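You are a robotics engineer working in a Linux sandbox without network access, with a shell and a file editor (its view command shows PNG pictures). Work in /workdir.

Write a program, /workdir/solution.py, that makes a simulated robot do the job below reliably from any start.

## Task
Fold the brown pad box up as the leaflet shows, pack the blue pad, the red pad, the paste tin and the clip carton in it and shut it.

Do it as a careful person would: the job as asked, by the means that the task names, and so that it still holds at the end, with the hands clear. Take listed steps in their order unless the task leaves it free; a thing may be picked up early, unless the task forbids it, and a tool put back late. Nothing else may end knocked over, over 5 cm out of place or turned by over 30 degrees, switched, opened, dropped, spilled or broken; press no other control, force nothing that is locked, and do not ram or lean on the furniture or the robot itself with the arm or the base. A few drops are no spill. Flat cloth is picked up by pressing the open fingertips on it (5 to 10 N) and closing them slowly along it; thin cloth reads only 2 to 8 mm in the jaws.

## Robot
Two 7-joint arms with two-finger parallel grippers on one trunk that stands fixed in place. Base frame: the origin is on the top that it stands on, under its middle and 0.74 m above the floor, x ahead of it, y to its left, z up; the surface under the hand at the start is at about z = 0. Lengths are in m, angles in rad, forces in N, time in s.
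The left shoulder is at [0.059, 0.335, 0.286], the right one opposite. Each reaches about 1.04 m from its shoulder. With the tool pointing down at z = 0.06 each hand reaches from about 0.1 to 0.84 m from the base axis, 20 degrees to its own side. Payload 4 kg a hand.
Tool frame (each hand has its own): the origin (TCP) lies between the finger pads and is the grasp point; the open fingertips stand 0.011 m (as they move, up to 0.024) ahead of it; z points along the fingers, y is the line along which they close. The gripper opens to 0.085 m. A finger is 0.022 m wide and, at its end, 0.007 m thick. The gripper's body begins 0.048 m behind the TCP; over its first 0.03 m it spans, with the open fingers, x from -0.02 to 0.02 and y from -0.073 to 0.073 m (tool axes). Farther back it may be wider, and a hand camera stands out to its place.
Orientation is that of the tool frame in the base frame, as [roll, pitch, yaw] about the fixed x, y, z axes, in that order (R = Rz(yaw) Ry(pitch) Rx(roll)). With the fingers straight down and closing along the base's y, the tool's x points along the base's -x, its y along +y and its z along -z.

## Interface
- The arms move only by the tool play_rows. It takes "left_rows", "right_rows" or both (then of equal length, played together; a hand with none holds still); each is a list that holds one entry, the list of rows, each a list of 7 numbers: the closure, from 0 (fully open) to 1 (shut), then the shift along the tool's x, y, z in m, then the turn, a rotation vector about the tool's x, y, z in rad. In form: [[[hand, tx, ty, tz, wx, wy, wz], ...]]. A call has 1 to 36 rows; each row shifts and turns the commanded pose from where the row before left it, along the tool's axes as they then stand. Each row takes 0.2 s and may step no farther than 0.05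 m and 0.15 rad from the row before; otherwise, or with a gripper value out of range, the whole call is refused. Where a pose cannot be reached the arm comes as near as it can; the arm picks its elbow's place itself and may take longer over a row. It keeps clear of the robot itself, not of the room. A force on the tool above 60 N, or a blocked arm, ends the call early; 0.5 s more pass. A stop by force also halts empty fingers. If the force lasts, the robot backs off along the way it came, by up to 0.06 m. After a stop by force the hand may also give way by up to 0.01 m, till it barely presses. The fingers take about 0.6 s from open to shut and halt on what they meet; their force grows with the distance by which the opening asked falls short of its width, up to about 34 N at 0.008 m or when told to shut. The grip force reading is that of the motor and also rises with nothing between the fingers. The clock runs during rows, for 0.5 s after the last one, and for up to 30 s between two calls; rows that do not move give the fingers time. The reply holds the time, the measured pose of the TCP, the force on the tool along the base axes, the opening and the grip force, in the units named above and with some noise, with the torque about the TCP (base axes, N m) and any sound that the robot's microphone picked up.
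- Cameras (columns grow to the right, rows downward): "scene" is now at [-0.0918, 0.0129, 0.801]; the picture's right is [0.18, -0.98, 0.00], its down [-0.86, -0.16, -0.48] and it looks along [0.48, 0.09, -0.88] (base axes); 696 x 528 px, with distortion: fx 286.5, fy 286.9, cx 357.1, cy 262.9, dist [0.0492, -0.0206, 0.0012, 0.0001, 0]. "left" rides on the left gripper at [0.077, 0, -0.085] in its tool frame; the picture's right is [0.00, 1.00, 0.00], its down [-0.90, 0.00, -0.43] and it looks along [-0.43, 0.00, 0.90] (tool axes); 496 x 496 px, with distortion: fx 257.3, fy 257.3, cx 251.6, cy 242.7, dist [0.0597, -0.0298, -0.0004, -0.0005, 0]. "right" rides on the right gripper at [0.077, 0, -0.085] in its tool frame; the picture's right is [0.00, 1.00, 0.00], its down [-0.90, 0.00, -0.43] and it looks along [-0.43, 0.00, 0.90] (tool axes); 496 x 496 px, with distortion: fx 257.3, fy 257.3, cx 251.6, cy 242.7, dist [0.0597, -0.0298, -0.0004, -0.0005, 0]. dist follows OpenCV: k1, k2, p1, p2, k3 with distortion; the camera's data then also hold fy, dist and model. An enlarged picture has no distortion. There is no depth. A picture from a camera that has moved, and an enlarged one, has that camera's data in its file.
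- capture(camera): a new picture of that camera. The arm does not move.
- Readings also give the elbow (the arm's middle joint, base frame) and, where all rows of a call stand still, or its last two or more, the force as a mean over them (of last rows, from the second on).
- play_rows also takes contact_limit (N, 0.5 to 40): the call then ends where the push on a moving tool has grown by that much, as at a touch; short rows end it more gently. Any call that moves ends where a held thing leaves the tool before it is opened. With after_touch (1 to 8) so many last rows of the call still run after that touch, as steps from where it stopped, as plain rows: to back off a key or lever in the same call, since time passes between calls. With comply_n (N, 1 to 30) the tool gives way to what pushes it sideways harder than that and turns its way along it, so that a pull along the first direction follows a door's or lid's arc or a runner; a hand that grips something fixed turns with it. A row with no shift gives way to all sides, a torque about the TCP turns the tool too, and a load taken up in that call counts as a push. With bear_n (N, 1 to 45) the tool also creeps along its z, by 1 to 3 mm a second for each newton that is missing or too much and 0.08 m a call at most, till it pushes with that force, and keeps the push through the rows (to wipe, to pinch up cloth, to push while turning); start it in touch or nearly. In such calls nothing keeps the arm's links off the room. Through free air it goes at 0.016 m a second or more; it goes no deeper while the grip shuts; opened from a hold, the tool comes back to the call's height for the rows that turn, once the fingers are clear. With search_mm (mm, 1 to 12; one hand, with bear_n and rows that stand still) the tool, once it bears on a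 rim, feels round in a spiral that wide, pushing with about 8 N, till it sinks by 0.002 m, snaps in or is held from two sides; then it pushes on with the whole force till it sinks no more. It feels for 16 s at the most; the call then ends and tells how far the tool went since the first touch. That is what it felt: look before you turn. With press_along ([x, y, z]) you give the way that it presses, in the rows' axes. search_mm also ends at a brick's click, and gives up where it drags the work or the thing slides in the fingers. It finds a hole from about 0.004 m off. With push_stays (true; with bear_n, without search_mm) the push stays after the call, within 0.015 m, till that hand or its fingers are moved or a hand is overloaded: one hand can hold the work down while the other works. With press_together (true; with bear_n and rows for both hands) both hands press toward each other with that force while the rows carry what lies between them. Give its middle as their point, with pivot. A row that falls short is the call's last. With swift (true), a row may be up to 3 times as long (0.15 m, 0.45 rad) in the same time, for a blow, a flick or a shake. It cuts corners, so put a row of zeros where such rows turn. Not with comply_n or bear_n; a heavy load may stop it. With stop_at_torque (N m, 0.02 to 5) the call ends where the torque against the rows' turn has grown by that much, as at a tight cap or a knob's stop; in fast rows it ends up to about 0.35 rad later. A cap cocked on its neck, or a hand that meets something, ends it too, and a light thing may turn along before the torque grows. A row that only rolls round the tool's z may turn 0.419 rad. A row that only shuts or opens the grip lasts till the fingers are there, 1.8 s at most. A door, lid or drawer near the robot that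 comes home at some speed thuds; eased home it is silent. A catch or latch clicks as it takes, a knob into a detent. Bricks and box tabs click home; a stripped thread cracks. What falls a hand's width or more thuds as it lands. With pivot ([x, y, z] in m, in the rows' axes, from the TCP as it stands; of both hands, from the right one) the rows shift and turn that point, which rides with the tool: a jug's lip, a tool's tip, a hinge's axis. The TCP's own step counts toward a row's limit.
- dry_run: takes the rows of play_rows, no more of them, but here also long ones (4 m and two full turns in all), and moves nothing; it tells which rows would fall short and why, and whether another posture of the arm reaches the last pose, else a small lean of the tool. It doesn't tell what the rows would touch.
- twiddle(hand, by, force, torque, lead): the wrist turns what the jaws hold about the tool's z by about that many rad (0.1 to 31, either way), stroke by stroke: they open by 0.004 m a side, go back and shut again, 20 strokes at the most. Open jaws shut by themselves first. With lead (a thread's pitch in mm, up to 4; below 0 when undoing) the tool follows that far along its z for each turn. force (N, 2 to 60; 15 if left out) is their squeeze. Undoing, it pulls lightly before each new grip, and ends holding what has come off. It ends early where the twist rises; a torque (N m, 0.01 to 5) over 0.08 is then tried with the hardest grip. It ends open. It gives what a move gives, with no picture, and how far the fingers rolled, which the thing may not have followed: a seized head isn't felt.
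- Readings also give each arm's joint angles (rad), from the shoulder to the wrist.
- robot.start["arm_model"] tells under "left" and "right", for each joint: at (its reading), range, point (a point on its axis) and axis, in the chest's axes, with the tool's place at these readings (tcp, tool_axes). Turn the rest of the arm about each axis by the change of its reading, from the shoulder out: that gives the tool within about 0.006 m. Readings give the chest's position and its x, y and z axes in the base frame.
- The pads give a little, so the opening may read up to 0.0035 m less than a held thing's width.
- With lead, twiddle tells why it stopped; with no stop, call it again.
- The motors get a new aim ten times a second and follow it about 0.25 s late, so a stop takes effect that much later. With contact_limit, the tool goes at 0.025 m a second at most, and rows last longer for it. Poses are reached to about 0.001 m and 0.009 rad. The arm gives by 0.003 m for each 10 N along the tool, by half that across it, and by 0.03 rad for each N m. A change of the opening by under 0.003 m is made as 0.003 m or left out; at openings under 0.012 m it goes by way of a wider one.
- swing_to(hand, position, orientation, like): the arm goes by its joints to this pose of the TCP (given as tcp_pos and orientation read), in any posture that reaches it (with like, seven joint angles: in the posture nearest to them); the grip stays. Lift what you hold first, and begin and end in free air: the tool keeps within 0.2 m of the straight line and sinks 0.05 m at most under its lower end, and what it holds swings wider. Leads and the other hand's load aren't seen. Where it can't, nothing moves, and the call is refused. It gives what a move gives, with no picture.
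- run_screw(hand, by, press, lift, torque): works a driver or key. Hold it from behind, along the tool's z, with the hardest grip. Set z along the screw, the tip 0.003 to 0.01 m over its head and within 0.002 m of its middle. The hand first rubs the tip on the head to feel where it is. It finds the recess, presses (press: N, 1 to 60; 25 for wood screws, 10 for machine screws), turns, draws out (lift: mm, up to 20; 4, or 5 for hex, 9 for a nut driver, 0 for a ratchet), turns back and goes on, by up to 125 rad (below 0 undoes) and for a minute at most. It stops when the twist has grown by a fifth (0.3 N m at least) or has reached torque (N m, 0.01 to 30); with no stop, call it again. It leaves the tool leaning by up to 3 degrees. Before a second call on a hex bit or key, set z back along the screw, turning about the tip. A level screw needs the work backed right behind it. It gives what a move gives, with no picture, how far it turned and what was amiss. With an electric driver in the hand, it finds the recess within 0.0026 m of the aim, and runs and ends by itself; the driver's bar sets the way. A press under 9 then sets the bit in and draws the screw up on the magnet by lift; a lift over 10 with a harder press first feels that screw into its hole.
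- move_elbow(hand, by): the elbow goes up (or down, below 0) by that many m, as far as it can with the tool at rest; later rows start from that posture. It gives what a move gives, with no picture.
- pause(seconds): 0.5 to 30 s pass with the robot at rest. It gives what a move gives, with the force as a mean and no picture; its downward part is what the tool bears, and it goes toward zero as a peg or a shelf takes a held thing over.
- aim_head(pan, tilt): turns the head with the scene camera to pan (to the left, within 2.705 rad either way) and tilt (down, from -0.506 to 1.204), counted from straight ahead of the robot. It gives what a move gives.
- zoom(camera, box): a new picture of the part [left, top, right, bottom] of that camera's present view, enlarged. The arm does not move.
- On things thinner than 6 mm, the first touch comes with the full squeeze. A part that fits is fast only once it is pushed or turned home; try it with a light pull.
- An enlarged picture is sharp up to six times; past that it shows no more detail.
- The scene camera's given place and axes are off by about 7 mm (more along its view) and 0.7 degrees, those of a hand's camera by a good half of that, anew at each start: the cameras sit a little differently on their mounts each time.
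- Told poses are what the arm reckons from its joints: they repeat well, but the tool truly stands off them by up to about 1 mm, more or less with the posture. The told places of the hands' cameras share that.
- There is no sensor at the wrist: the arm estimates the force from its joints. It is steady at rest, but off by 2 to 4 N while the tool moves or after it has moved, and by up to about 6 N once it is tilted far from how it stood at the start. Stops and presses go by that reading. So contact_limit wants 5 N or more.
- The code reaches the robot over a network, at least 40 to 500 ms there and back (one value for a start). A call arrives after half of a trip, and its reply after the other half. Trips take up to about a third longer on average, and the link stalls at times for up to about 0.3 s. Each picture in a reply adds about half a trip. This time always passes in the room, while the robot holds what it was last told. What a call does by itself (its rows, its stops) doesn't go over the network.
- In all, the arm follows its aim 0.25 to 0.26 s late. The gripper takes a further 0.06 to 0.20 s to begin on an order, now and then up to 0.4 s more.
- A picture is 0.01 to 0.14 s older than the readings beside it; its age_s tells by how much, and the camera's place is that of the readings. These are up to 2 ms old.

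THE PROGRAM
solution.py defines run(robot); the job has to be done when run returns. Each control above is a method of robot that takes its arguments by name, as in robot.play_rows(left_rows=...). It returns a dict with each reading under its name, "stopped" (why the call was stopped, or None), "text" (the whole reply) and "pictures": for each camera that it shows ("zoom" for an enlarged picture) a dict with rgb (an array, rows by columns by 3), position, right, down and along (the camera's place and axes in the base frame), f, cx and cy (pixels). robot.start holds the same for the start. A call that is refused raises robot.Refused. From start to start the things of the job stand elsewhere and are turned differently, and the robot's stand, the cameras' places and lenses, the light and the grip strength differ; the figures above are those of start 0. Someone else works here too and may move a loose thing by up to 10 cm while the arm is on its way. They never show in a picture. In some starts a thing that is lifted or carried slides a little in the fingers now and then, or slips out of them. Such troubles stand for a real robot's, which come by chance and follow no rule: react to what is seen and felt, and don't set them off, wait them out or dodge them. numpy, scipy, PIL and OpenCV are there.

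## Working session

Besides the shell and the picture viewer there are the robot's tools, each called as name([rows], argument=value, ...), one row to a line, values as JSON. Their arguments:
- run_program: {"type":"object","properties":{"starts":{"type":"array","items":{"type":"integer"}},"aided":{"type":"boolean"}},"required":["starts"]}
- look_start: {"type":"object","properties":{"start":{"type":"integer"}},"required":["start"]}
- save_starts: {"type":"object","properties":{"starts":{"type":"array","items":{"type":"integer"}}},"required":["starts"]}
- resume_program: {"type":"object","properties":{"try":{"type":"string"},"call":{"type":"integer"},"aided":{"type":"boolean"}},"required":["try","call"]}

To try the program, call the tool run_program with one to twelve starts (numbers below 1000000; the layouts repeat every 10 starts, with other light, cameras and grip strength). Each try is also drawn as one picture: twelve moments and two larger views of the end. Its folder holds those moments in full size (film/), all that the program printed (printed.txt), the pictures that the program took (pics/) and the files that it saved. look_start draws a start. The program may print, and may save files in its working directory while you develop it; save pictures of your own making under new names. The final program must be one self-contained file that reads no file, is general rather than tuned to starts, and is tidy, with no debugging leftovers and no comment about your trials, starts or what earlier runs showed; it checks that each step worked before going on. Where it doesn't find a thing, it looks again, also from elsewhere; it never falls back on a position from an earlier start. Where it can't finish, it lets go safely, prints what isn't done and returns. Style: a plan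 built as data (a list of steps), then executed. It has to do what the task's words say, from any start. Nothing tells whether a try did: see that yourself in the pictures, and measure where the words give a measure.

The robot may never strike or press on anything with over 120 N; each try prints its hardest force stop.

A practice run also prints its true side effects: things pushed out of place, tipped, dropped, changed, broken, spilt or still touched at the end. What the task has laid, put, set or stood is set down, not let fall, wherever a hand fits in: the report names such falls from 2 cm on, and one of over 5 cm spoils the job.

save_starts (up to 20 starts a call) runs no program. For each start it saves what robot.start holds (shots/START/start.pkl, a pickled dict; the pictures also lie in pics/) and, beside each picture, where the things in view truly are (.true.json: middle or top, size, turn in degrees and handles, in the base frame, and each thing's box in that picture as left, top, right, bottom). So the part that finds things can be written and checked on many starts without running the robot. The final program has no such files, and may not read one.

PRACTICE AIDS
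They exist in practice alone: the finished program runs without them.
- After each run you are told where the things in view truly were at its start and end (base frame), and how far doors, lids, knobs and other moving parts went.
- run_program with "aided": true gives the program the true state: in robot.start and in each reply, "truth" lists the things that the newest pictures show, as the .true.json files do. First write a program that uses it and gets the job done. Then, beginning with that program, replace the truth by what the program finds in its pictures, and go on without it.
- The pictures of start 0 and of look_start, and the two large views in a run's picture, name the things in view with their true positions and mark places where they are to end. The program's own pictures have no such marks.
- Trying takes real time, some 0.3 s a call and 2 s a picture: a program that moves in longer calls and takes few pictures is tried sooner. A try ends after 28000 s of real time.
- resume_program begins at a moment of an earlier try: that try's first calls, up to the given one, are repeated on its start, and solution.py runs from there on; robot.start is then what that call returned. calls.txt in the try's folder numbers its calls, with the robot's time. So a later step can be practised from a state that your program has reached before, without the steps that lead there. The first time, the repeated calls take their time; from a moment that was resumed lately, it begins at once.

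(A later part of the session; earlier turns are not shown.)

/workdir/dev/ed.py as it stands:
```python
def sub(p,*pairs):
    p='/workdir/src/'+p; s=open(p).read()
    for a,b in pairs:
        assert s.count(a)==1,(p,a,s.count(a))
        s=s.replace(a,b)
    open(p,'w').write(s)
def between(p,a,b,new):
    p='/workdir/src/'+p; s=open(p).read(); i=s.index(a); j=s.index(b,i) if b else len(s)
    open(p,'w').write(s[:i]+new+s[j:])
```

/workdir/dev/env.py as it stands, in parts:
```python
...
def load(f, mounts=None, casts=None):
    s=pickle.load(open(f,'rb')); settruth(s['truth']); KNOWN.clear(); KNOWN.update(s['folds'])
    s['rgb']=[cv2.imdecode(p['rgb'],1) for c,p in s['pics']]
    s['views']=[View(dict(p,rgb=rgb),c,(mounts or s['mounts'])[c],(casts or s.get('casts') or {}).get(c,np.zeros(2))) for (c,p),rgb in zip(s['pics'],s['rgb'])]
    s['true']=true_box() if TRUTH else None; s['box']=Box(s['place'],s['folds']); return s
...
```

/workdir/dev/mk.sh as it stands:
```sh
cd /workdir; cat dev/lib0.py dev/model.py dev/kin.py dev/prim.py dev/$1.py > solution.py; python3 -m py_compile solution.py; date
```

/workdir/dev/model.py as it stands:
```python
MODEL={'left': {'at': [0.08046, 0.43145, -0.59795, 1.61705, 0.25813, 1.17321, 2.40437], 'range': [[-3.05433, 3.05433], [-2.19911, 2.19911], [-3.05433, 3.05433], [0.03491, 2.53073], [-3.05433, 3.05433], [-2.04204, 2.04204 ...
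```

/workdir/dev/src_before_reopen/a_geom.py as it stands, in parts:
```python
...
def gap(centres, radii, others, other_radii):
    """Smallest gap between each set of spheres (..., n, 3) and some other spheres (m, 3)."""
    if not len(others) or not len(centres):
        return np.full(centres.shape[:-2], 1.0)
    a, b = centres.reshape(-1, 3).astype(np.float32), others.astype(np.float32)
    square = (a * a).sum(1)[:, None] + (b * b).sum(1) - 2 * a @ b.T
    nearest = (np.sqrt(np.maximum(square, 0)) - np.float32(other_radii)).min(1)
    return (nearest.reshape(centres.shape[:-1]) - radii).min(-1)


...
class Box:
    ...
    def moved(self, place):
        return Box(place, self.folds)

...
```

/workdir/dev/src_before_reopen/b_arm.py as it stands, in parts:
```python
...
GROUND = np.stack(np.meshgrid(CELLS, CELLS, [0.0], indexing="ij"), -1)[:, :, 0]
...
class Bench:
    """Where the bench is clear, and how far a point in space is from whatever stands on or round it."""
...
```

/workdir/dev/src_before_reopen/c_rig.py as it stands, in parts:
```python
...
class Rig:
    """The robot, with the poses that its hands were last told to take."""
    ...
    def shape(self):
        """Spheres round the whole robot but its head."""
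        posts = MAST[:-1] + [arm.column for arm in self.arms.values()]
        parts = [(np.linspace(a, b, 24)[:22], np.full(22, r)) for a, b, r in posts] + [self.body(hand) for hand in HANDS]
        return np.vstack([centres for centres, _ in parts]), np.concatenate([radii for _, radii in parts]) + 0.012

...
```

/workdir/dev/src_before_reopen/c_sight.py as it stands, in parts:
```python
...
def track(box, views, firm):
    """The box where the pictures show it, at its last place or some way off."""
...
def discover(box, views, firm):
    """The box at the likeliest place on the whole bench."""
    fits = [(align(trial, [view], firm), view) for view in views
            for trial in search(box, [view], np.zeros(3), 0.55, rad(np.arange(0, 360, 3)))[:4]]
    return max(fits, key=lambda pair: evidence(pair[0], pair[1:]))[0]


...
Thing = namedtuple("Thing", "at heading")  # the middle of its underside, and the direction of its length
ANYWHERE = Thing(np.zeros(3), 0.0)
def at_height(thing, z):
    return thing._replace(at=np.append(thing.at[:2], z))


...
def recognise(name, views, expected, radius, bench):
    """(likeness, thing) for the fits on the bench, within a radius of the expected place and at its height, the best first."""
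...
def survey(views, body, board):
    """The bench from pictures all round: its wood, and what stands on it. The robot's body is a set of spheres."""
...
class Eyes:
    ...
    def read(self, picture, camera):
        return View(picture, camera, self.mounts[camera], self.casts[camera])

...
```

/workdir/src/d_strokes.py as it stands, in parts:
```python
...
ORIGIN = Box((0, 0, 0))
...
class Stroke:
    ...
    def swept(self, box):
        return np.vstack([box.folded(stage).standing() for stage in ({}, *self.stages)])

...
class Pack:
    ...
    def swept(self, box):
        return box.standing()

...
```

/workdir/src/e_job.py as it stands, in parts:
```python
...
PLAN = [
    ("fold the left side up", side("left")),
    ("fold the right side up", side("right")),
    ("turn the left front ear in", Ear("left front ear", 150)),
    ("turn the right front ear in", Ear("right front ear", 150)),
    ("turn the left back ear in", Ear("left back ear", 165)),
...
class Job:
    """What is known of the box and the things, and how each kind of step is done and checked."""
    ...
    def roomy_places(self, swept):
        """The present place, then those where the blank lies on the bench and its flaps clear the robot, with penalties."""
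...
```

```bash
cd /workdir && cat dev/env.py | head -30; cat dev/fake.py | cut -c1-200 | head -60; sed -n '108,150p' src/b_arm.py
```

```text
import sys,time,pickle,glob,json; sys.path.insert(0,'/workdir/dev')
import fake, vis, numpy as np
exec(''.join(open('/workdir/src/'+f).read() for f in ('a_geom.py','b_arm.py','c_rig.py','c_sight.py','d_strokes.py','../dev/model.py','x_dev.py','e_job.py')))
def settruth(T):
    TRUTH.clear()
    for t in (T.values() if isinstance(T,dict) else T): TRUTH[t['name'].replace('brown pad box ','')]=t
def overlay(view,rgb,box,k=2,names=PANELS):
    im=cv2.resize(np.clip((rgb/255.)**0.8*255,0,255).astype(np.uint8)[:,:,::-1],None,fx=k,fy=k,interpolation=cv2.INTER_CUBIC)
    P,D,_=visible_edges(box,view.pose()[0],names); uv,n,c,u=traced(view,P,D,[0])
    for q,cc,uu in zip(uv,c[:,0],u[:,0]):
        x,y=np.rint((q+0.5)*k-0.5).astype(int)
        if 0<=x<im.shape[1]-1 and 0<=y<im.shape[0]-1: im[y:y+2,x:x+2]=(255,0,0) if not uu else (0,255,0) if cc>0.4 else (0,0,255)
    return im
def load(f, mounts=None, casts=None):
    s=pickle.load(open(f,'rb')); settruth(s['truth']); KNOWN.clear(); KNOWN.update(s['folds'])
    s['rgb']=[cv2.imdecode(p['rgb'],1) for c,p in s['pics']]
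    s['views']=[View(dict(p,rgb=rgb),c,(mounts or s['mounts'])[c],(casts or s.get('casts') or {}).get(c,np.zeros(2))) for (c,p),rgb in zip(s['pics'],s['rgb'])]
    s['true']=true_box() if TRUTH else None; s['box']=Box(s['place'],s['folds']); return s
def sheet(ims,name='/tmp/a.png',cols=3,h=500):
    ims=[cv2.resize(i,(int(i.shape[1]*h/i.shape[0]),h),interpolation=cv2.INTER_AREA) for i in ims]
    w=max(i.shape[1] for i in ims); ims=[np.pad(i,((0,0),(0,w-i.shape[1]),(0,0))) for i in ims]
    while len(ims)%cols: ims.append(ims[0]*0)
    cv2.imwrite(name,np.vstack([np.hstack(ims[i:i+cols]) for i in range(0,len(ims),cols)]))

def calibrated(run):
    m={c:np.zeros(6) for c in ('scene',*HANDS)}
    s=load(sorted(glob.glob(f'/workdir/runs/{run}/snap_*calib.pkl'))[-1],m,{'x':0})
    b=align(s['true'],s['views'],(),(0.007,0.005,0.004,0.003,0.002,0.001,0.001),list(m))
    casts={}
    for c in m:
"""kinematic stand-in for offline checks"""
import pickle, json, sys, importlib.util, numpy as np
from scipy.spatial.transform import Rotation
def load():
    spec=importlib.util.spec_from_file_location('sol','/workdir/solution.py'); m=importlib.util.module_from_spec(spec); spec.loader.exec_module(m); return m
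def start(n):
    s=pickle.load(open(f'/workdir/shots/{n}/start.pkl','rb')); T={}
    for c in ('left','right','scene'):
        for t in json.load(open(f'/workdir/shots/{n}/pics/000_{c}.true.json'))['things']: T[t['name']]=t
    s['truth']=list(T.values()); return s
class Fake:
    class Refused(Exception): pass
    def __init__(s,n): s.start=start(n)
        links = self.links(points[..., 3, :], points[..., 5, :])
        return np.concatenate([hand, links], -2), np.concatenate([radii, LINK_RADII])


# ---------------------------------------------------------------- the bench

CELL = 0.0125
CELLS = np.arange(-64, 64) * CELL
GROUND = np.stack(np.meshgrid(CELLS, CELLS, [0.0], indexing="ij"), -1)[:, :, 0]


def depth_in(mask):
    """How far each cell lies inside a mask; below zero outside it."""
    return (ndimage.distance_transform_edt(mask) - ndimage.distance_transform_edt(~mask)) * CELL


class Bench:
    """Where the bench is clear, and how far a point in space is from whatever stands on or round it."""

    def __init__(self, wood, things, board):
        self.board = board
        self.wood, self.things = wood, things  #D
        self.footing, self.leeway, self.berth = depth_in(wood), -depth_in(things | board), -depth_in(things)
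        heights = np.where(things, np.minimum(3 * depth_in(things), 0.25), 0.001 * ~wood)
        heights[board] = 0.03
        # Behind the robot the arms stay over the bench, for a wall may stand where it ends.
        sides = ConvexHull(GROUND[wood][:, :2]).equations
        rear = sides[sides[:, 0] < -0.3]
        heights[(GROUND[..., :2] @ rear[:, :2].T + rear[:, 2]).max(-1, initial=0) > 0] = 1.0
        self.field = ndimage.distance_transform_edt(heights[..., None] <= np.arange(30) * CELL) * CELL - CELL / 2

    @staticmethod
    def cells(points):
        index = np.rint((points - [CELLS[0], CELLS[0], 0]) / CELL).astype(int)
        return tuple(np.moveaxis(np.clip(index, 0, [len(CELLS) - 1, len(CELLS) - 1, 29]), -1, 0))

    def support(self, points):
        """How far each point lies inside the bench's edge."""
        return self.footing[self.cells(points)[:2]]

    def margin(self, points):
        """How far each point lies from the things on the bench."""
        return self.leeway[self.cells(points)[:2]]
```

```bash
cd /workdir/dev && cat > mem.py <<'EOF'
from env import *
import tracemalloc, resource, base64, zlib
def peak(name,f):
    tracemalloc.reset_peak(); t=time.time(); b=tracemalloc.get_traced_memory()[0]; r=f(); print('%-16s peak %.0f MB  base %.0f  %.1fs'%(name,(tracemalloc.get_traced_memory()[1]-b)/1e6,b/1e6,time.time()-t),flush=True); return r
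print('rss at import',resource.getrusage(0).ru_maxrss/1e3)
tracemalloc.start()
run=sys.argv[1]
s=load(sorted(glob.glob(f'/workdir/runs/{run}/snap_*calib.pkl'))[0])
class R:
    Refused=Exception
    start=dict(s['reading'],arm_model=MODEL); start['chest position']=[0,0,0.2858]
job=Job.__new__(Job); job.rig=Rig(R); job.box=s['box']; job.firm={}; st=s['state']
job.rig.bench=peak('bench',lambda:Bench(*st['bench']))
job.things={k:Thing(np.array(a),h) for k,(a,h) in st['things'].items()}; job.packed={}; job.step=PLAN[0][1]; job.places={}
steps=[x for _,x in PLAN]
peak('roomy',lambda:job.roomy_places(steps[0].swept(ORIGIN)))
peak('choose',job.choose_places)
r=load(sorted(glob.glob(f'/workdir/runs/{run}/snap_*round.pkl'))[0])
b=peak('discover',lambda:discover(ORIGIN,r['views'],{}))
peak('survey',lambda:survey(r['views'],job.rig.shape(),np.zeros(GROUND.shape[:2],bool)))
peak('recognise',lambda:recognise('paste tin',r['views'],at_height(ANYWHERE,0.007),0.65,job.rig.bench))
peak('track',lambda:track(b.moved(b.place+[0.05,0,0.2]),s['views'],{}))
print('rss',resource.getrusage(0).ru_maxrss/1e3)
EOF
python3 mem.py 081_start160 2>&1 | grep -v "from\|^places"
```

```text
rss at import 108.656
bench            peak 25 MB  base 50  0.1s
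roomy            peak 28 MB  base 54  0.3s
choose           peak 415 MB  base 55  59.0s
discover         peak 24 MB  base 183  25.2s
survey           peak 26 MB  base 183  0.3s
recognise        peak 12 MB  base 183  0.4s
track            peak 6 MB  base 183  1.9s
rss 585.576
```

```bash
cd /workdir/dev && cat > /tmp/e4.py <<'EOF'
from ed import *
sub('b_arm.py' if 'def gap' in open('/workdir/src/b_arm.py').read() else 'a_geom.py',
 ('''    square = (a * a).sum(1)[:, None] + (b * b).sum(1) - 2 * a @ b.T
    nearest = (np.sqrt(np.maximum(square, 0)) - np.float32(other_radii)).min(1)
    return (nearest.reshape(centres.shape[:-1]) - radii).min(-1)
''', '''    nearest = []
    for part in np.array_split(a, 1 + len(a) * len(b) // 200000):
        square = (part * part).sum(1)[:, None] + (b * b).sum(1) - 2 * part @ b.T
        nearest.append((np.sqrt(np.maximum(square, 0)) - np.float32(other_radii)).min(1))
    return (np.concatenate(nearest).reshape(centres.shape[:-1]) - radii).min(-1)
'''))
EOF
PYTHONPATH=. python3 /tmp/e4.py; grep -n "cache" ../src/[a-e]*.py; sed -i "s/^peak('choose',job.choose_places)/menus=peak('menus',lambda:[x.menus(ORIGIN) for x in steps]); print([[round(m.centres.nbytes\/1e6) for m in k] for k in menus]); del menus\npeak('choose',job.choose_places)\nimport gc; gc.collect()/" mem.py; python3 mem.py 081_start160 2>&1 | grep -v "from\|^places"
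```

```text
rss at import 108.164
bench            peak 25 MB  base 50  0.1s
roomy            peak 28 MB  base 54  0.3s
menus            peak 34 MB  base 55  8.2s
Traceback (most recent call last):
  File "/workdir/dev/mem.py", line 17, in <module>
    menus=peak('menus',lambda:[x.menus(ORIGIN) for x in steps]); print([[round(m.centres.nbytes/1e6) for m in k] for k in menus]); del menus
                                                                                                              ^
TypeError: 'NoneType' object is not iterable
```

```bash
cd /workdir; ls; wc -l src/*.py; cat src/mk.sh; cat src/final.sh; cat dev/mem.py
```

```text
__pycache__
dev
pics
runs
shots
solution.py
src
src_old
start0
   195 src/a_geom.py
   266 src/b_arm.py
   269 src/c_rig.py
   481 src/c_sight.py
   926 src/d_strokes.py
   474 src/e_job.py
    14 src/f_run.py
     4 src/m1.py
    12 src/m2.py
     7 src/m3.py
    18 src/m4.py
    16 src/m5.py
    43 src/m6.py
     8 src/m7.py
     6 src/m8.py
     6 src/mr.py
   113 src/x_dev.py
  2858 total
cd /workdir/src; cat a_geom.py b_arm.py c_rig.py c_sight.py d_strokes.py ../dev/model.py x_dev.py e_job.py $1.py > ../solution.py; python3 -m py_compile ../solution.py; date
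cd /workdir/src; cat a_geom.py b_arm.py c_rig.py c_sight.py d_strokes.py e_job.py f_run.py | grep -v '#D$' | python3 ../dev/tidy.py > ../solution.py; python3 -m py_compile ../solution.py; wc -l ../solution.py; date
from env import *
import tracemalloc, resource, base64, zlib
def peak(name,f):
    tracemalloc.reset_peak(); t=time.time(); b=tracemalloc.get_traced_memory()[0]; r=f(); print('%-16s peak %.0f MB  base %.0f  %.1fs'%(name,(tracemalloc.get_traced_memory()[1]-b)/1e6,b/1e6,time.time()-t),flush=True); return r
print('rss at import',resource.getrusage(0).ru_maxrss/1e3)
tracemalloc.start()
run=sys.argv[1]
s=load(sorted(glob.glob(f'/workdir/runs/{run}/snap_*calib.pkl'))[0])
class R:
    Refused=Exception
    start=dict(s['reading'],arm_model=MODEL); start['chest position']=[0,0,0.2858]
job=Job.__new__(Job); job.rig=Rig(R); job.box=s['box']; job.firm={}; st=s['state']
job.rig.bench=peak('bench',lambda:Bench(*st['bench']))
job.things={k:Thing(np.array(a),h) for k,(a,h) in st['things'].items()}; job.packed={}; job.step=PLAN[0][1]; job.places={}
steps=[x for _,x in PLAN]
peak('roomy',lambda:job.roomy_places(steps[0].swept(ORIGIN)))
menus=peak('menus',lambda:[x.menus(ORIGIN) for x in steps]); print([[round(m.centres.nbytes/1e6) for m in k] for k in menus]); del menus
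peak('choose',job.choose_places)
import gc; gc.collect()
r=load(sorted(glob.glob(f'/workdir/runs/{run}/snap_*round.pkl'))[0])
b=peak('discover',lambda:discover(ORIGIN,r['views'],{}))
peak('survey',lambda:survey(r['views'],job.rig.shape(),np.zeros(GROUND.shape[:2],bool)))
peak('recognise',lambda:recognise('paste tin',r['views'],at_height(ANYWHERE,0.007),0.65,job.rig.bench))
peak('track',lambda:track(b.moved(b.place+[0.05,0,0.2]),s['views'],{}))
print('rss',resource.getrusage(0).ru_maxrss/1e3)
```

```bash
cd /workdir; sed -n 1,420p src/d_strokes.py
```

```text
# ---------------------------------------------------------------- strokes of the fingers
# Poses are worked out in the box's own frame; a Hand goes through them at the place where the box lies.

ORIGIN = Box((0, 0, 0))
STIFFNESS = np.array([1500.0, 2600.0])  # of the arm at the fingertip, level and upright, N/m
SIDEWAYS = (0, 15, -15, 28, -28, 40, -40)


def grid(vs, us):
    return list(itertools.product(vs, us))


BASE_SPOTS = grid((-0.04, 0, 0.035), (-0.07, -0.035, 0, 0.035, 0.07))
REAR_SPOTS = grid((-0.045, -0.02), (-0.085, -0.06, -0.03, 0, 0.03, 0.06, 0.085))
MIDDLE_SPOTS = grid((-0.02, 0.005, 0.025), (-0.085, -0.055, -0.025, 0.025, 0.055, 0.085))
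LID_SPOTS = grid((-0.145, -0.18), (-0.09, -0.06, -0.02, 0.02, 0.06, 0.09))
TUCK_SPOTS = grid((-0.16, -0.175), (-0.08, -0.04, 0, 0.04, 0.08))
FRONT_PARTS = ("front", "rim", "inner")
LID_PARTS = ("back", "lid", "tuck", "left wing", "right wing")


def half_span(axes, way):
    """How far the tip of the shut fingers extends from its middle along a direction."""
    return FINGER_HALF_WIDTH * abs(axes[:, 0] @ way) + FINGER_THICKNESS * abs(axes[:, 1] @ way)


def stylus(point, axes, *normals):
    """Shut fingers whose tip rests against the planes through a point that have these normals."""
    middle = point + sum(normal * half_span(axes, normal) for normal in normals)
    return Pose(middle - axes[:, 2] * SHUT_REACH, axes, 0.0)


def edge_on(point, axes, toward, normal):
    """Shut fingers that touch a face at a point, with that edge of their tip that lies toward a direction."""
    across = unit(toward - axes[:, 2] * (toward @ axes[:, 2]))
    middle = -across * half_span(axes, across)
    middle = middle + normal * (half_span(axes, normal) - middle @ normal)
    return Pose(point + middle - axes[:, 2] * SHUT_REACH, axes, 0.0)


def free_leans(leans, count=8, cameras=4):
    """(penalty, orientation) for fingers that may lean and face any way."""
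    for lean in leans:
        for toward in np.arange(count if lean else 1) * 2 * np.pi / count:
            for camera in np.arange(cameras) * 2 * np.pi / cameras:
                yield (lean / 40) ** 2, leaning(level(toward), lean, level(toward + camera))


def square_leans(out, sideways, outward, cameras=(0, 1, 2, 3)):
    """(penalty, orientation) for fingers that keep one face square to a level direction."""
    for side, radial, camera in itertools.product(sideways, outward, cameras):
        axes = turn(out, rad(side)) @ leaning(out, radial, turn(UP, camera * np.pi / 2) @ out)
        yield (side / 40) ** 2 + (radial / 20) ** 2, axes


class Hand:
    """One hand at work on the box in a chosen way, with poses and forces in the box's own frame."""

    def __init__(self, job, way):
        self.job, self.rig, self.name = job, job.rig, way.hand
        self.axes, self.place, self.keys = way.option.axes, way.option.place, way.option.keys

    def world(self, poses):
        rotation, shift = self.job.box.frame()
        return [Pose(rotation @ pose.at + shift, rotation @ pose.axes, pose.opening) for pose in poses]

    def move(self, *poses, **options):
        ended = self.rig.move(self.name, *self.world(poses), **options)
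        show(self.rig, self.name, sys._getframe(1).f_code.co_name[:4] + str(sys._getframe(1).f_lineno))  #D
        if not ended:
            raise Stuck(f"the {self.name} hand was stopped")

    def shift(self, by, **options):
        self.rig.shift(self.name, self.job.box.way(*by), **options)

    def withdraw(self, by):
        self.rig.shift(self.name, -by * self.rig.aim[self.name].axes[:, 2])

    def grip(self, opening):
        self.rig.grip(self.name, opening)

    def bear(self, push, idle=None):
        self.rig.bear(self.name, push, idle)

    def force(self):
        return self.rig.force(self.name) @ self.job.box.frame()[0]

    def lag(self):
        return self.rig.lag(self.name) @ self.job.box.frame()[0]

    def opening(self):
        return self.rig.measured(self.name).opening


class Stroke:
    """Something that one hand does to the box while the other holds it."""

    moving = ()                      # the panels that it moves
    held = {}                        # the folds once the other hand holds the box
    stages = ()                      # the folds at each key pose
    result = {}                      # the folds that it leaves
    locks = {}                       # those of them that can no longer give
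    remedies = ()                    # strokes that put right what it may spoil when it fails
    spots = BASE_SPOTS               # where the other hand may hold the box down
    meetings = ((slice(None), -1),)  # key poses of the two hands that occur together
    hover = HOVER
    hold = 35                        # the push of the hand that holds, N
    fair = 1.3                       # what it costs where there is plenty of room
    slack = 15                       # by how many degrees a fold may fall short

    def perform(self, hand, helper):
        place = hand.job.box.place
        self.settle(helper)
        hand.job.glance([self.held], cameras=("scene", hand.name))
        if apart(hand.job.box.place, place) > 0.015:
            raise Stuck("the box has moved")
        self.work(hand, helper)

    def work(self, hand, helper):
        raise NotImplementedError

    def let_go(self, hand):
        """Free the hand that works, after a stroke that went wrong."""

    def outcomes(self):
        """Guesses at the folds that it may leave."""
        return [{}, self.result]

    def done(self, folds):
        return all(folds[name] > angle - self.slack for name, angle in self.result.items())

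    def rehearsal(self, *hands):
        """The key poses of each hand, side by side as they occur."""
        beats = [(k, theirs) for mine, theirs in self.meetings for k in np.atleast_1d(np.arange(len(hands[0].keys))[mine])]
        return {hand.name: hand.world([hand.keys[k] for k in keys]) for hand, keys in zip(hands, zip(*beats))}

    def settle(self, helper):
        """The other hand takes hold."""
        spot = helper.keys[1]
        helper.move(*[spot._replace(at=spot.at + UP * height) for height in (0.012, 0.002)])
        helper.bear(self.hold)

    def choices(self):
        """(penalty, orientation, place) for each way of doing it."""
        raise NotImplementedError

    def keys(self, axes, place):
        """The poses that stand for the whole stroke."""
        raise NotImplementedError

    def twist(self, place, spots):
        """A penalty for each spot, by how readily the box would turn when held there."""
        return norm(spots, axis=1) * 3

    def helper(self, box):
        return Hold(self.spots, self.swept(box))

    def swept(self, box):
        return np.vstack([box.folded(stage).standing() for stage in ({}, *self.stages)])

    def obstacles(self, box):
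        return [(box.standing(), 0)] + [(box.folded(stage).standing(self.moving), FINGERTIPS) for stage in self.stages]

    def menus(self, box):
        """The options of each hand that takes part, in the box's own frame."""
        box = box.moved(ORIGIN.place).folded(self.held)
        helper, own = self.helper(box), self.menu(box)
        return [own] if helper is None else [own, own if helper is self else helper.menu(box)]

    def menu(self, box):
        options = []
        for penalty, axes, place in self.choices():
            keys = self.keys(axes, place)
            options.append(Option(penalty, [hovering(keys[0], self.hover)] + keys, axes, place))
        return make_menu(options, self.obstacles(box))


class Hold(Stroke):
    """Shut fingers that press the box on the bench."""

    def __init__(self, spots, around):
        self.spots, self.around = spots, around

    def choices(self):
        return [(penalty, axes, spot) for penalty, axes in free_leans((0, 15, 28, 40)) for spot in self.spots]

    def keys(self, axes, place):
        return [stylus(np.array([*place, CARD]), axes, UP)]

    def obstacles(self, box):
        return [(box.standing(), 0), (self.around, 0)]


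class Crease(Stroke):
    """Take a flat flap up by its edge and fold it past upright, so that it keeps a set."""

    outside, hold = 0.009, 40
    easing = (35, 60), (1, 0.6)  # the share of the push along the flap that is kept at these angles

    def __init__(self, flap, places, over, rest, spots=BASE_SPOTS, carried=(), press=0, edge=13):
        self.flap, self.places, self.over, self.spots, self.press, self.edge = flap, places, over, spots, press, edge
        self.moving = (flap, *carried)
        self.hinge, self.out = (np.array([*pair, 0.0]) for pair in PANELS[flap][1:3])
        self.length = max(((ORIGIN.spread(name, PANELS[name].outline) - self.hinge) @ self.out).max() for name in self.moving)
        self.stages = [{}, {flap: 60}, {flap: over}]
        self.result = {flap: rest}

    def choices(self):
        """Fingers that lean over the flap hold its edge less well."""
        return [(penalty + 0.3 * (camera % 2) - lean / 7, axes, place)
                for camera, lean, place in itertools.product(range(4), (0, -7), self.places)
                for penalty, axes in square_leans(self.out, SIDEWAYS, (lean,), [camera])]

    def twist(self, place, spots):
        return (((spots - self.hinge[:2]) @ np.cross(UP, self.out)[:2] - place) / 0.055) ** 2

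    def outcomes(self):
        """The ears on a side may have been bent back."""
        ears = {name: -28 for name in self.moving if "ear" in name}
        return super().outcomes() + [{**self.result, **ears}] * bool(ears)

    def tip(self, axes, place, s, z):
        """The tip s out from the hinge and z over the bench."""
        return stylus(self.hinge + np.cross(UP, self.out) * place + self.out * s + UP * z, axes, self.out, UP)

    @staticmethod
    def under(radius, degrees):
        """(s, z) of a point on the flap's outer face."""
        c, s = np.cos(rad(degrees)), np.sin(rad(degrees))
        return radius * c + CARD / 2 * s, CARD / 2 + radius * s - CARD / 2 * c

    def thrust(self, push, degrees):
        return push * np.interp(degrees, *self.easing)

    def lifting(self, push, degrees):
        """Where to send the tip so that it pushes along the flap and carries its edge by friction."""
        c, s = np.cos(rad(degrees)), np.sin(rad(degrees))
        along = self.thrust(push, degrees)
        across = 0.35 * self.edge * np.interp(degrees, (0, 12, 35, 60), (0.2, 1, 1, 0.7))
        return self.under(self.length, degrees) + (along * np.array([-c, -s]) + across * np.array([-s, c])) / STIFFNESS

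    def tipping(self):
        angles = np.linspace(80, self.over, 9)
        return [self.under(self.length * np.interp(a, (110, 140), (0.6, 0.9)), a) for a in angles]

    def keys(self, axes, place):
        spots = [(self.length + self.outside, 0), self.under(0.7 * self.length, 60), self.tipping()[-1]]
        return [self.tip(axes, place, *spot) for spot in spots]

    def follow(self, hand, spots, beyond):
        hand.move(*[self.tip(hand.axes, hand.place, s + beyond, z) for s, z in spots])

    def lift(self, hand, push):
        """Carry the edge up by friction. Tells how far beyond its expected place the edge lies, or None if it slipped."""
        outside, pushing = self.length + self.outside, self.length - push / STIFFNESS[0]
        self.follow(hand, [(outside, 0.014), (outside, 0.003), (outside - 0.002, -0.003), (self.length, -0.003),
                           (pushing, -0.003), (pushing, -0.003)], 0)
        beyond = hand.lag() @ self.out - push / STIFFNESS[0]
        for angles in ((2, 2), (3, 3), (9, 15), (21, 27, 33)):
            self.follow(hand, [self.lifting(push, a) for a in angles], beyond)
            felt = hand.force() @ (self.out * np.cos(rad(angles[-1])) + UP * np.sin(rad(angles[-1])))
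            wanted = self.thrust(push, angles[-1])
            if felt < 0.3 * wanted:
                return None
            s, z = self.lifting(push, angles[-1]) + [beyond + hand.lag() @ self.out, hand.lag()[2]]
            beyond -= np.clip((wanted - felt) / 1800, -0.002, 0.004)
        self.follow(hand, [self.lifting(push, a) for a in (40, 47, 54, 60)], beyond)
        return float(np.clip(s - np.sqrt(max(self.length ** 2 - z ** 2, 0)), -0.003, 0.003))

    def lies_flat(self, box):
        return box.folds[self.flap] < 15

    def loosen(self, hand):
        for push in self.edge * np.array([1, 1.25, 1.5]):
            beyond = self.lift(hand, push)
            if beyond is not None:
                return beyond
            hand.shift(UP * 0.006)
        raise Stuck(f"the {self.flap} slipped off the fingertip")

    def work(self, hand, helper):
        beyond = self.loosen(hand) if self.lies_flat(hand.job.box) else 0.0
        print('   beyond', beyond)  #D
        # The flap stays a little raised, so the tip can now come under it.
        self.follow(hand, [(self.length + 0.005, z) for z in (self.lifting(self.edge, 60)[1], 0.003)], beyond)
        idle = hand.force()[2]
        depth = self.length * np.sin(rad(22)) - 0.004
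        scoop = [np.subtract(self.under(self.length - 0.003, a), (0, depth)) for a in range(22, 60, 7)]
        self.follow(hand, scoop + self.tipping(), beyond)
        if self.press:
            hand.bear(self.press, idle)
        self.follow(hand, self.tipping()[::-2] + [(0.03, 0.7 * self.length)], beyond)


class TopCrease(Crease):
    """The top of the front wall has two creases. Either may give, but under a light push it is the one next to the wall."""

    easing = (12, 22), (1, 0.55)

    def __init__(self):
        super().__init__("rim", (0, 0.03, -0.03), 140, 64, carried=("inner", "front"), edge=20)

    def lies_flat(self, box):
        return box.folds["rim"] + box.folds["inner"] < 15

    def outcomes(self):
        return super().outcomes() + [{"rim": 10, "inner": 44}]

    def done(self, folds):
        return folds["rim"] + folds["inner"] > 45


class TuckCrease(Crease):
    """With too little set the tuck would miss the tray; with too much it would not spring against the wall to hold the lid."""

    held, slack = {"back": 0, "lid": 0}, 7

    def __init__(self):
        super().__init__("tuck", (0, 0.04, -0.04, 0.075, -0.075), 108, 46, TUCK_SPOTS, edge=21)


class Ear(Stroke):
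    """Sweep an ear round its hinge, well past square."""

    back, hold = -58, 28

    def __init__(self, ear, over):
        self.ear, self.over, self.panel = ear, over, PANELS[ear]
        self.length = np.ptp(self.panel.outline, axis=0)[0]
        self.moving = (ear,)
        self.stages = [{}, {ear: 10}, {ear: 80}, {ear: over}]
        self.result = {ear: 0.6 * (over - 27)}

    def turned(self, degrees):
        return ORIGIN.folded({self.panel.parent: 88, self.ear: degrees})

    def choices(self):
        """Fingers that lean over the ear would press it down on the bench."""
        normals = np.array([self.turned(degrees).way(0, 0, -1, self.ear) for degrees in (0, 35, 80, 115)])
        leans = [(max((normals @ axes[:, 2]).max(), 0), penalty, axes) for penalty, axes in free_leans((0, 10, 22, 34))]
        return [(penalty + 5 * over, axes, None) for over, penalty, axes in leans if over < 0.19]

    def against(self, axes, degrees, off=0.0):
        """The tip low on the ear and far from its hinge, where the push does not bend the side over."""
        box, (v, u) = self.turned(degrees), self.panel.hinge
        radius = np.interp(degrees, (60, 110), (self.length - 0.01, 0.036))
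        spot = box.at(v + radius * np.sign(v), 0.127 * np.sign(u), 0, self.ear)
        normal, down = box.way(0, 0, -1, self.ear), axes[:, 2]
        return stylus(spot + normal * (0.03 * max(normal @ down, 0) / -down[2] + off), axes, normal, UP)

    def keys(self, axes, place):
        return [self.against(axes, self.back, 0.004)] + [self.against(axes, a) for a in (10, 80, self.over)]

    def work(self, hand, helper):
        hand.move(hand.keys[1])
        hand.move(*[self.against(hand.axes, a) for a in np.linspace(-45, self.over, 15)], contact_limit=20)
        hand.move(*[self.against(hand.axes, a) for a in np.linspace(self.over, 75, 5)[1:]], self.against(hand.axes, 70, 0.004))


class Raise(Stroke):
    """Pinch a standing flap and draw the wall that carries it up by it."""

    over, opening, aside = 100, 0.045, 0.0

    def __init__(self):
        self.stages = [self.folds(a) for a in (0, self.over / 2, self.over)]

    def keys(self, axes, place):
        return [self.closing(axes, place, 1)] + [self.pinching(axes, place, a) for a in (self.over / 2, self.over)]

    def closing(self, axes, place, share):
        """The jaws astride the flap, which at first may lean aside."""
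        pose = self.pinching(axes, place, 0, share * self.opening)
        return pose._replace(at=pose.at + AHEAD * share * self.aside)

    def pinching(self, axes, place, angle, opening=0.0):
        start, now = (ORIGIN.folded(self.folds(a)) for a in (0, angle))
        axes = now.frame(self.carrier)[0] @ start.frame(self.carrier)[0].T @ axes
        return Pose(now.at(*self.spot(place), self.carrier) - axes[:, 2] * SHUT_REACH, axes, opening)

    def work(self, hand, helper):
        hand.move(hand.keys[1], step=0.025)
        hand.move(*[self.closing(hand.axes, hand.place, share) for share in (0.75, 0.5, 0.3, 0.1, 0, 0, 0)])
        hand.move(*[self.pinching(hand.axes, hand.place, a) for a in np.linspace(0, self.over, 13)])
        hand.move(*[self.pinching(hand.axes, hand.place, a) for a in np.linspace(0.9, 0.6, 4) * self.over])
        self.let_go(hand)

    def let_go(self, hand):
        hand.grip(0.04)
        hand.withdraw(0.04)


class RaiseFront(Raise):
    moving, spots, carrier, opening, aside = FRONT_PARTS, MIDDLE_SPOTS, "inner", 0.056, 0.015
    result = {"front": 45, "rim": 50}

    def choices(self):
        return [(penalty, axes, place) for place in (0, 0.03, -0.03, 0.06, -0.06)
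                for penalty, axes in square_leans(AHEAD, SIDEWAYS[:5], (0,), (1, 3))]

    def twist(self, place, spots):
        return ((spots[:, 1] - place) / 0.12) ** 2 + (0.064 - spots[:, 0]) * 8

    def folds(self, angle):
        return {"front": angle, "rim": 90 - 0.85 * angle}

    def spot(self, place):
        return 0.131, place, CARD / 2

    def done(self, folds):
        return folds["front"] > 30 and folds["rim"] + folds["inner"] > 30


class RaiseBack(Raise):
    moving, carrier, fair, over, slack = LID_PARTS, "lid", 2.0, 76, 8
    result = {"back": 25, "lid": 0}

    def choices(self):
        return [((lean + 28) ** 2 / 900 + (8 - tilt) / 20, turn(AHEAD, rad(tilt * side)) @ axes, side)
                for side in (1, -1) for tilt in (8, 0) for lean in (-55, -45, -35, -25, -15, -5)
```

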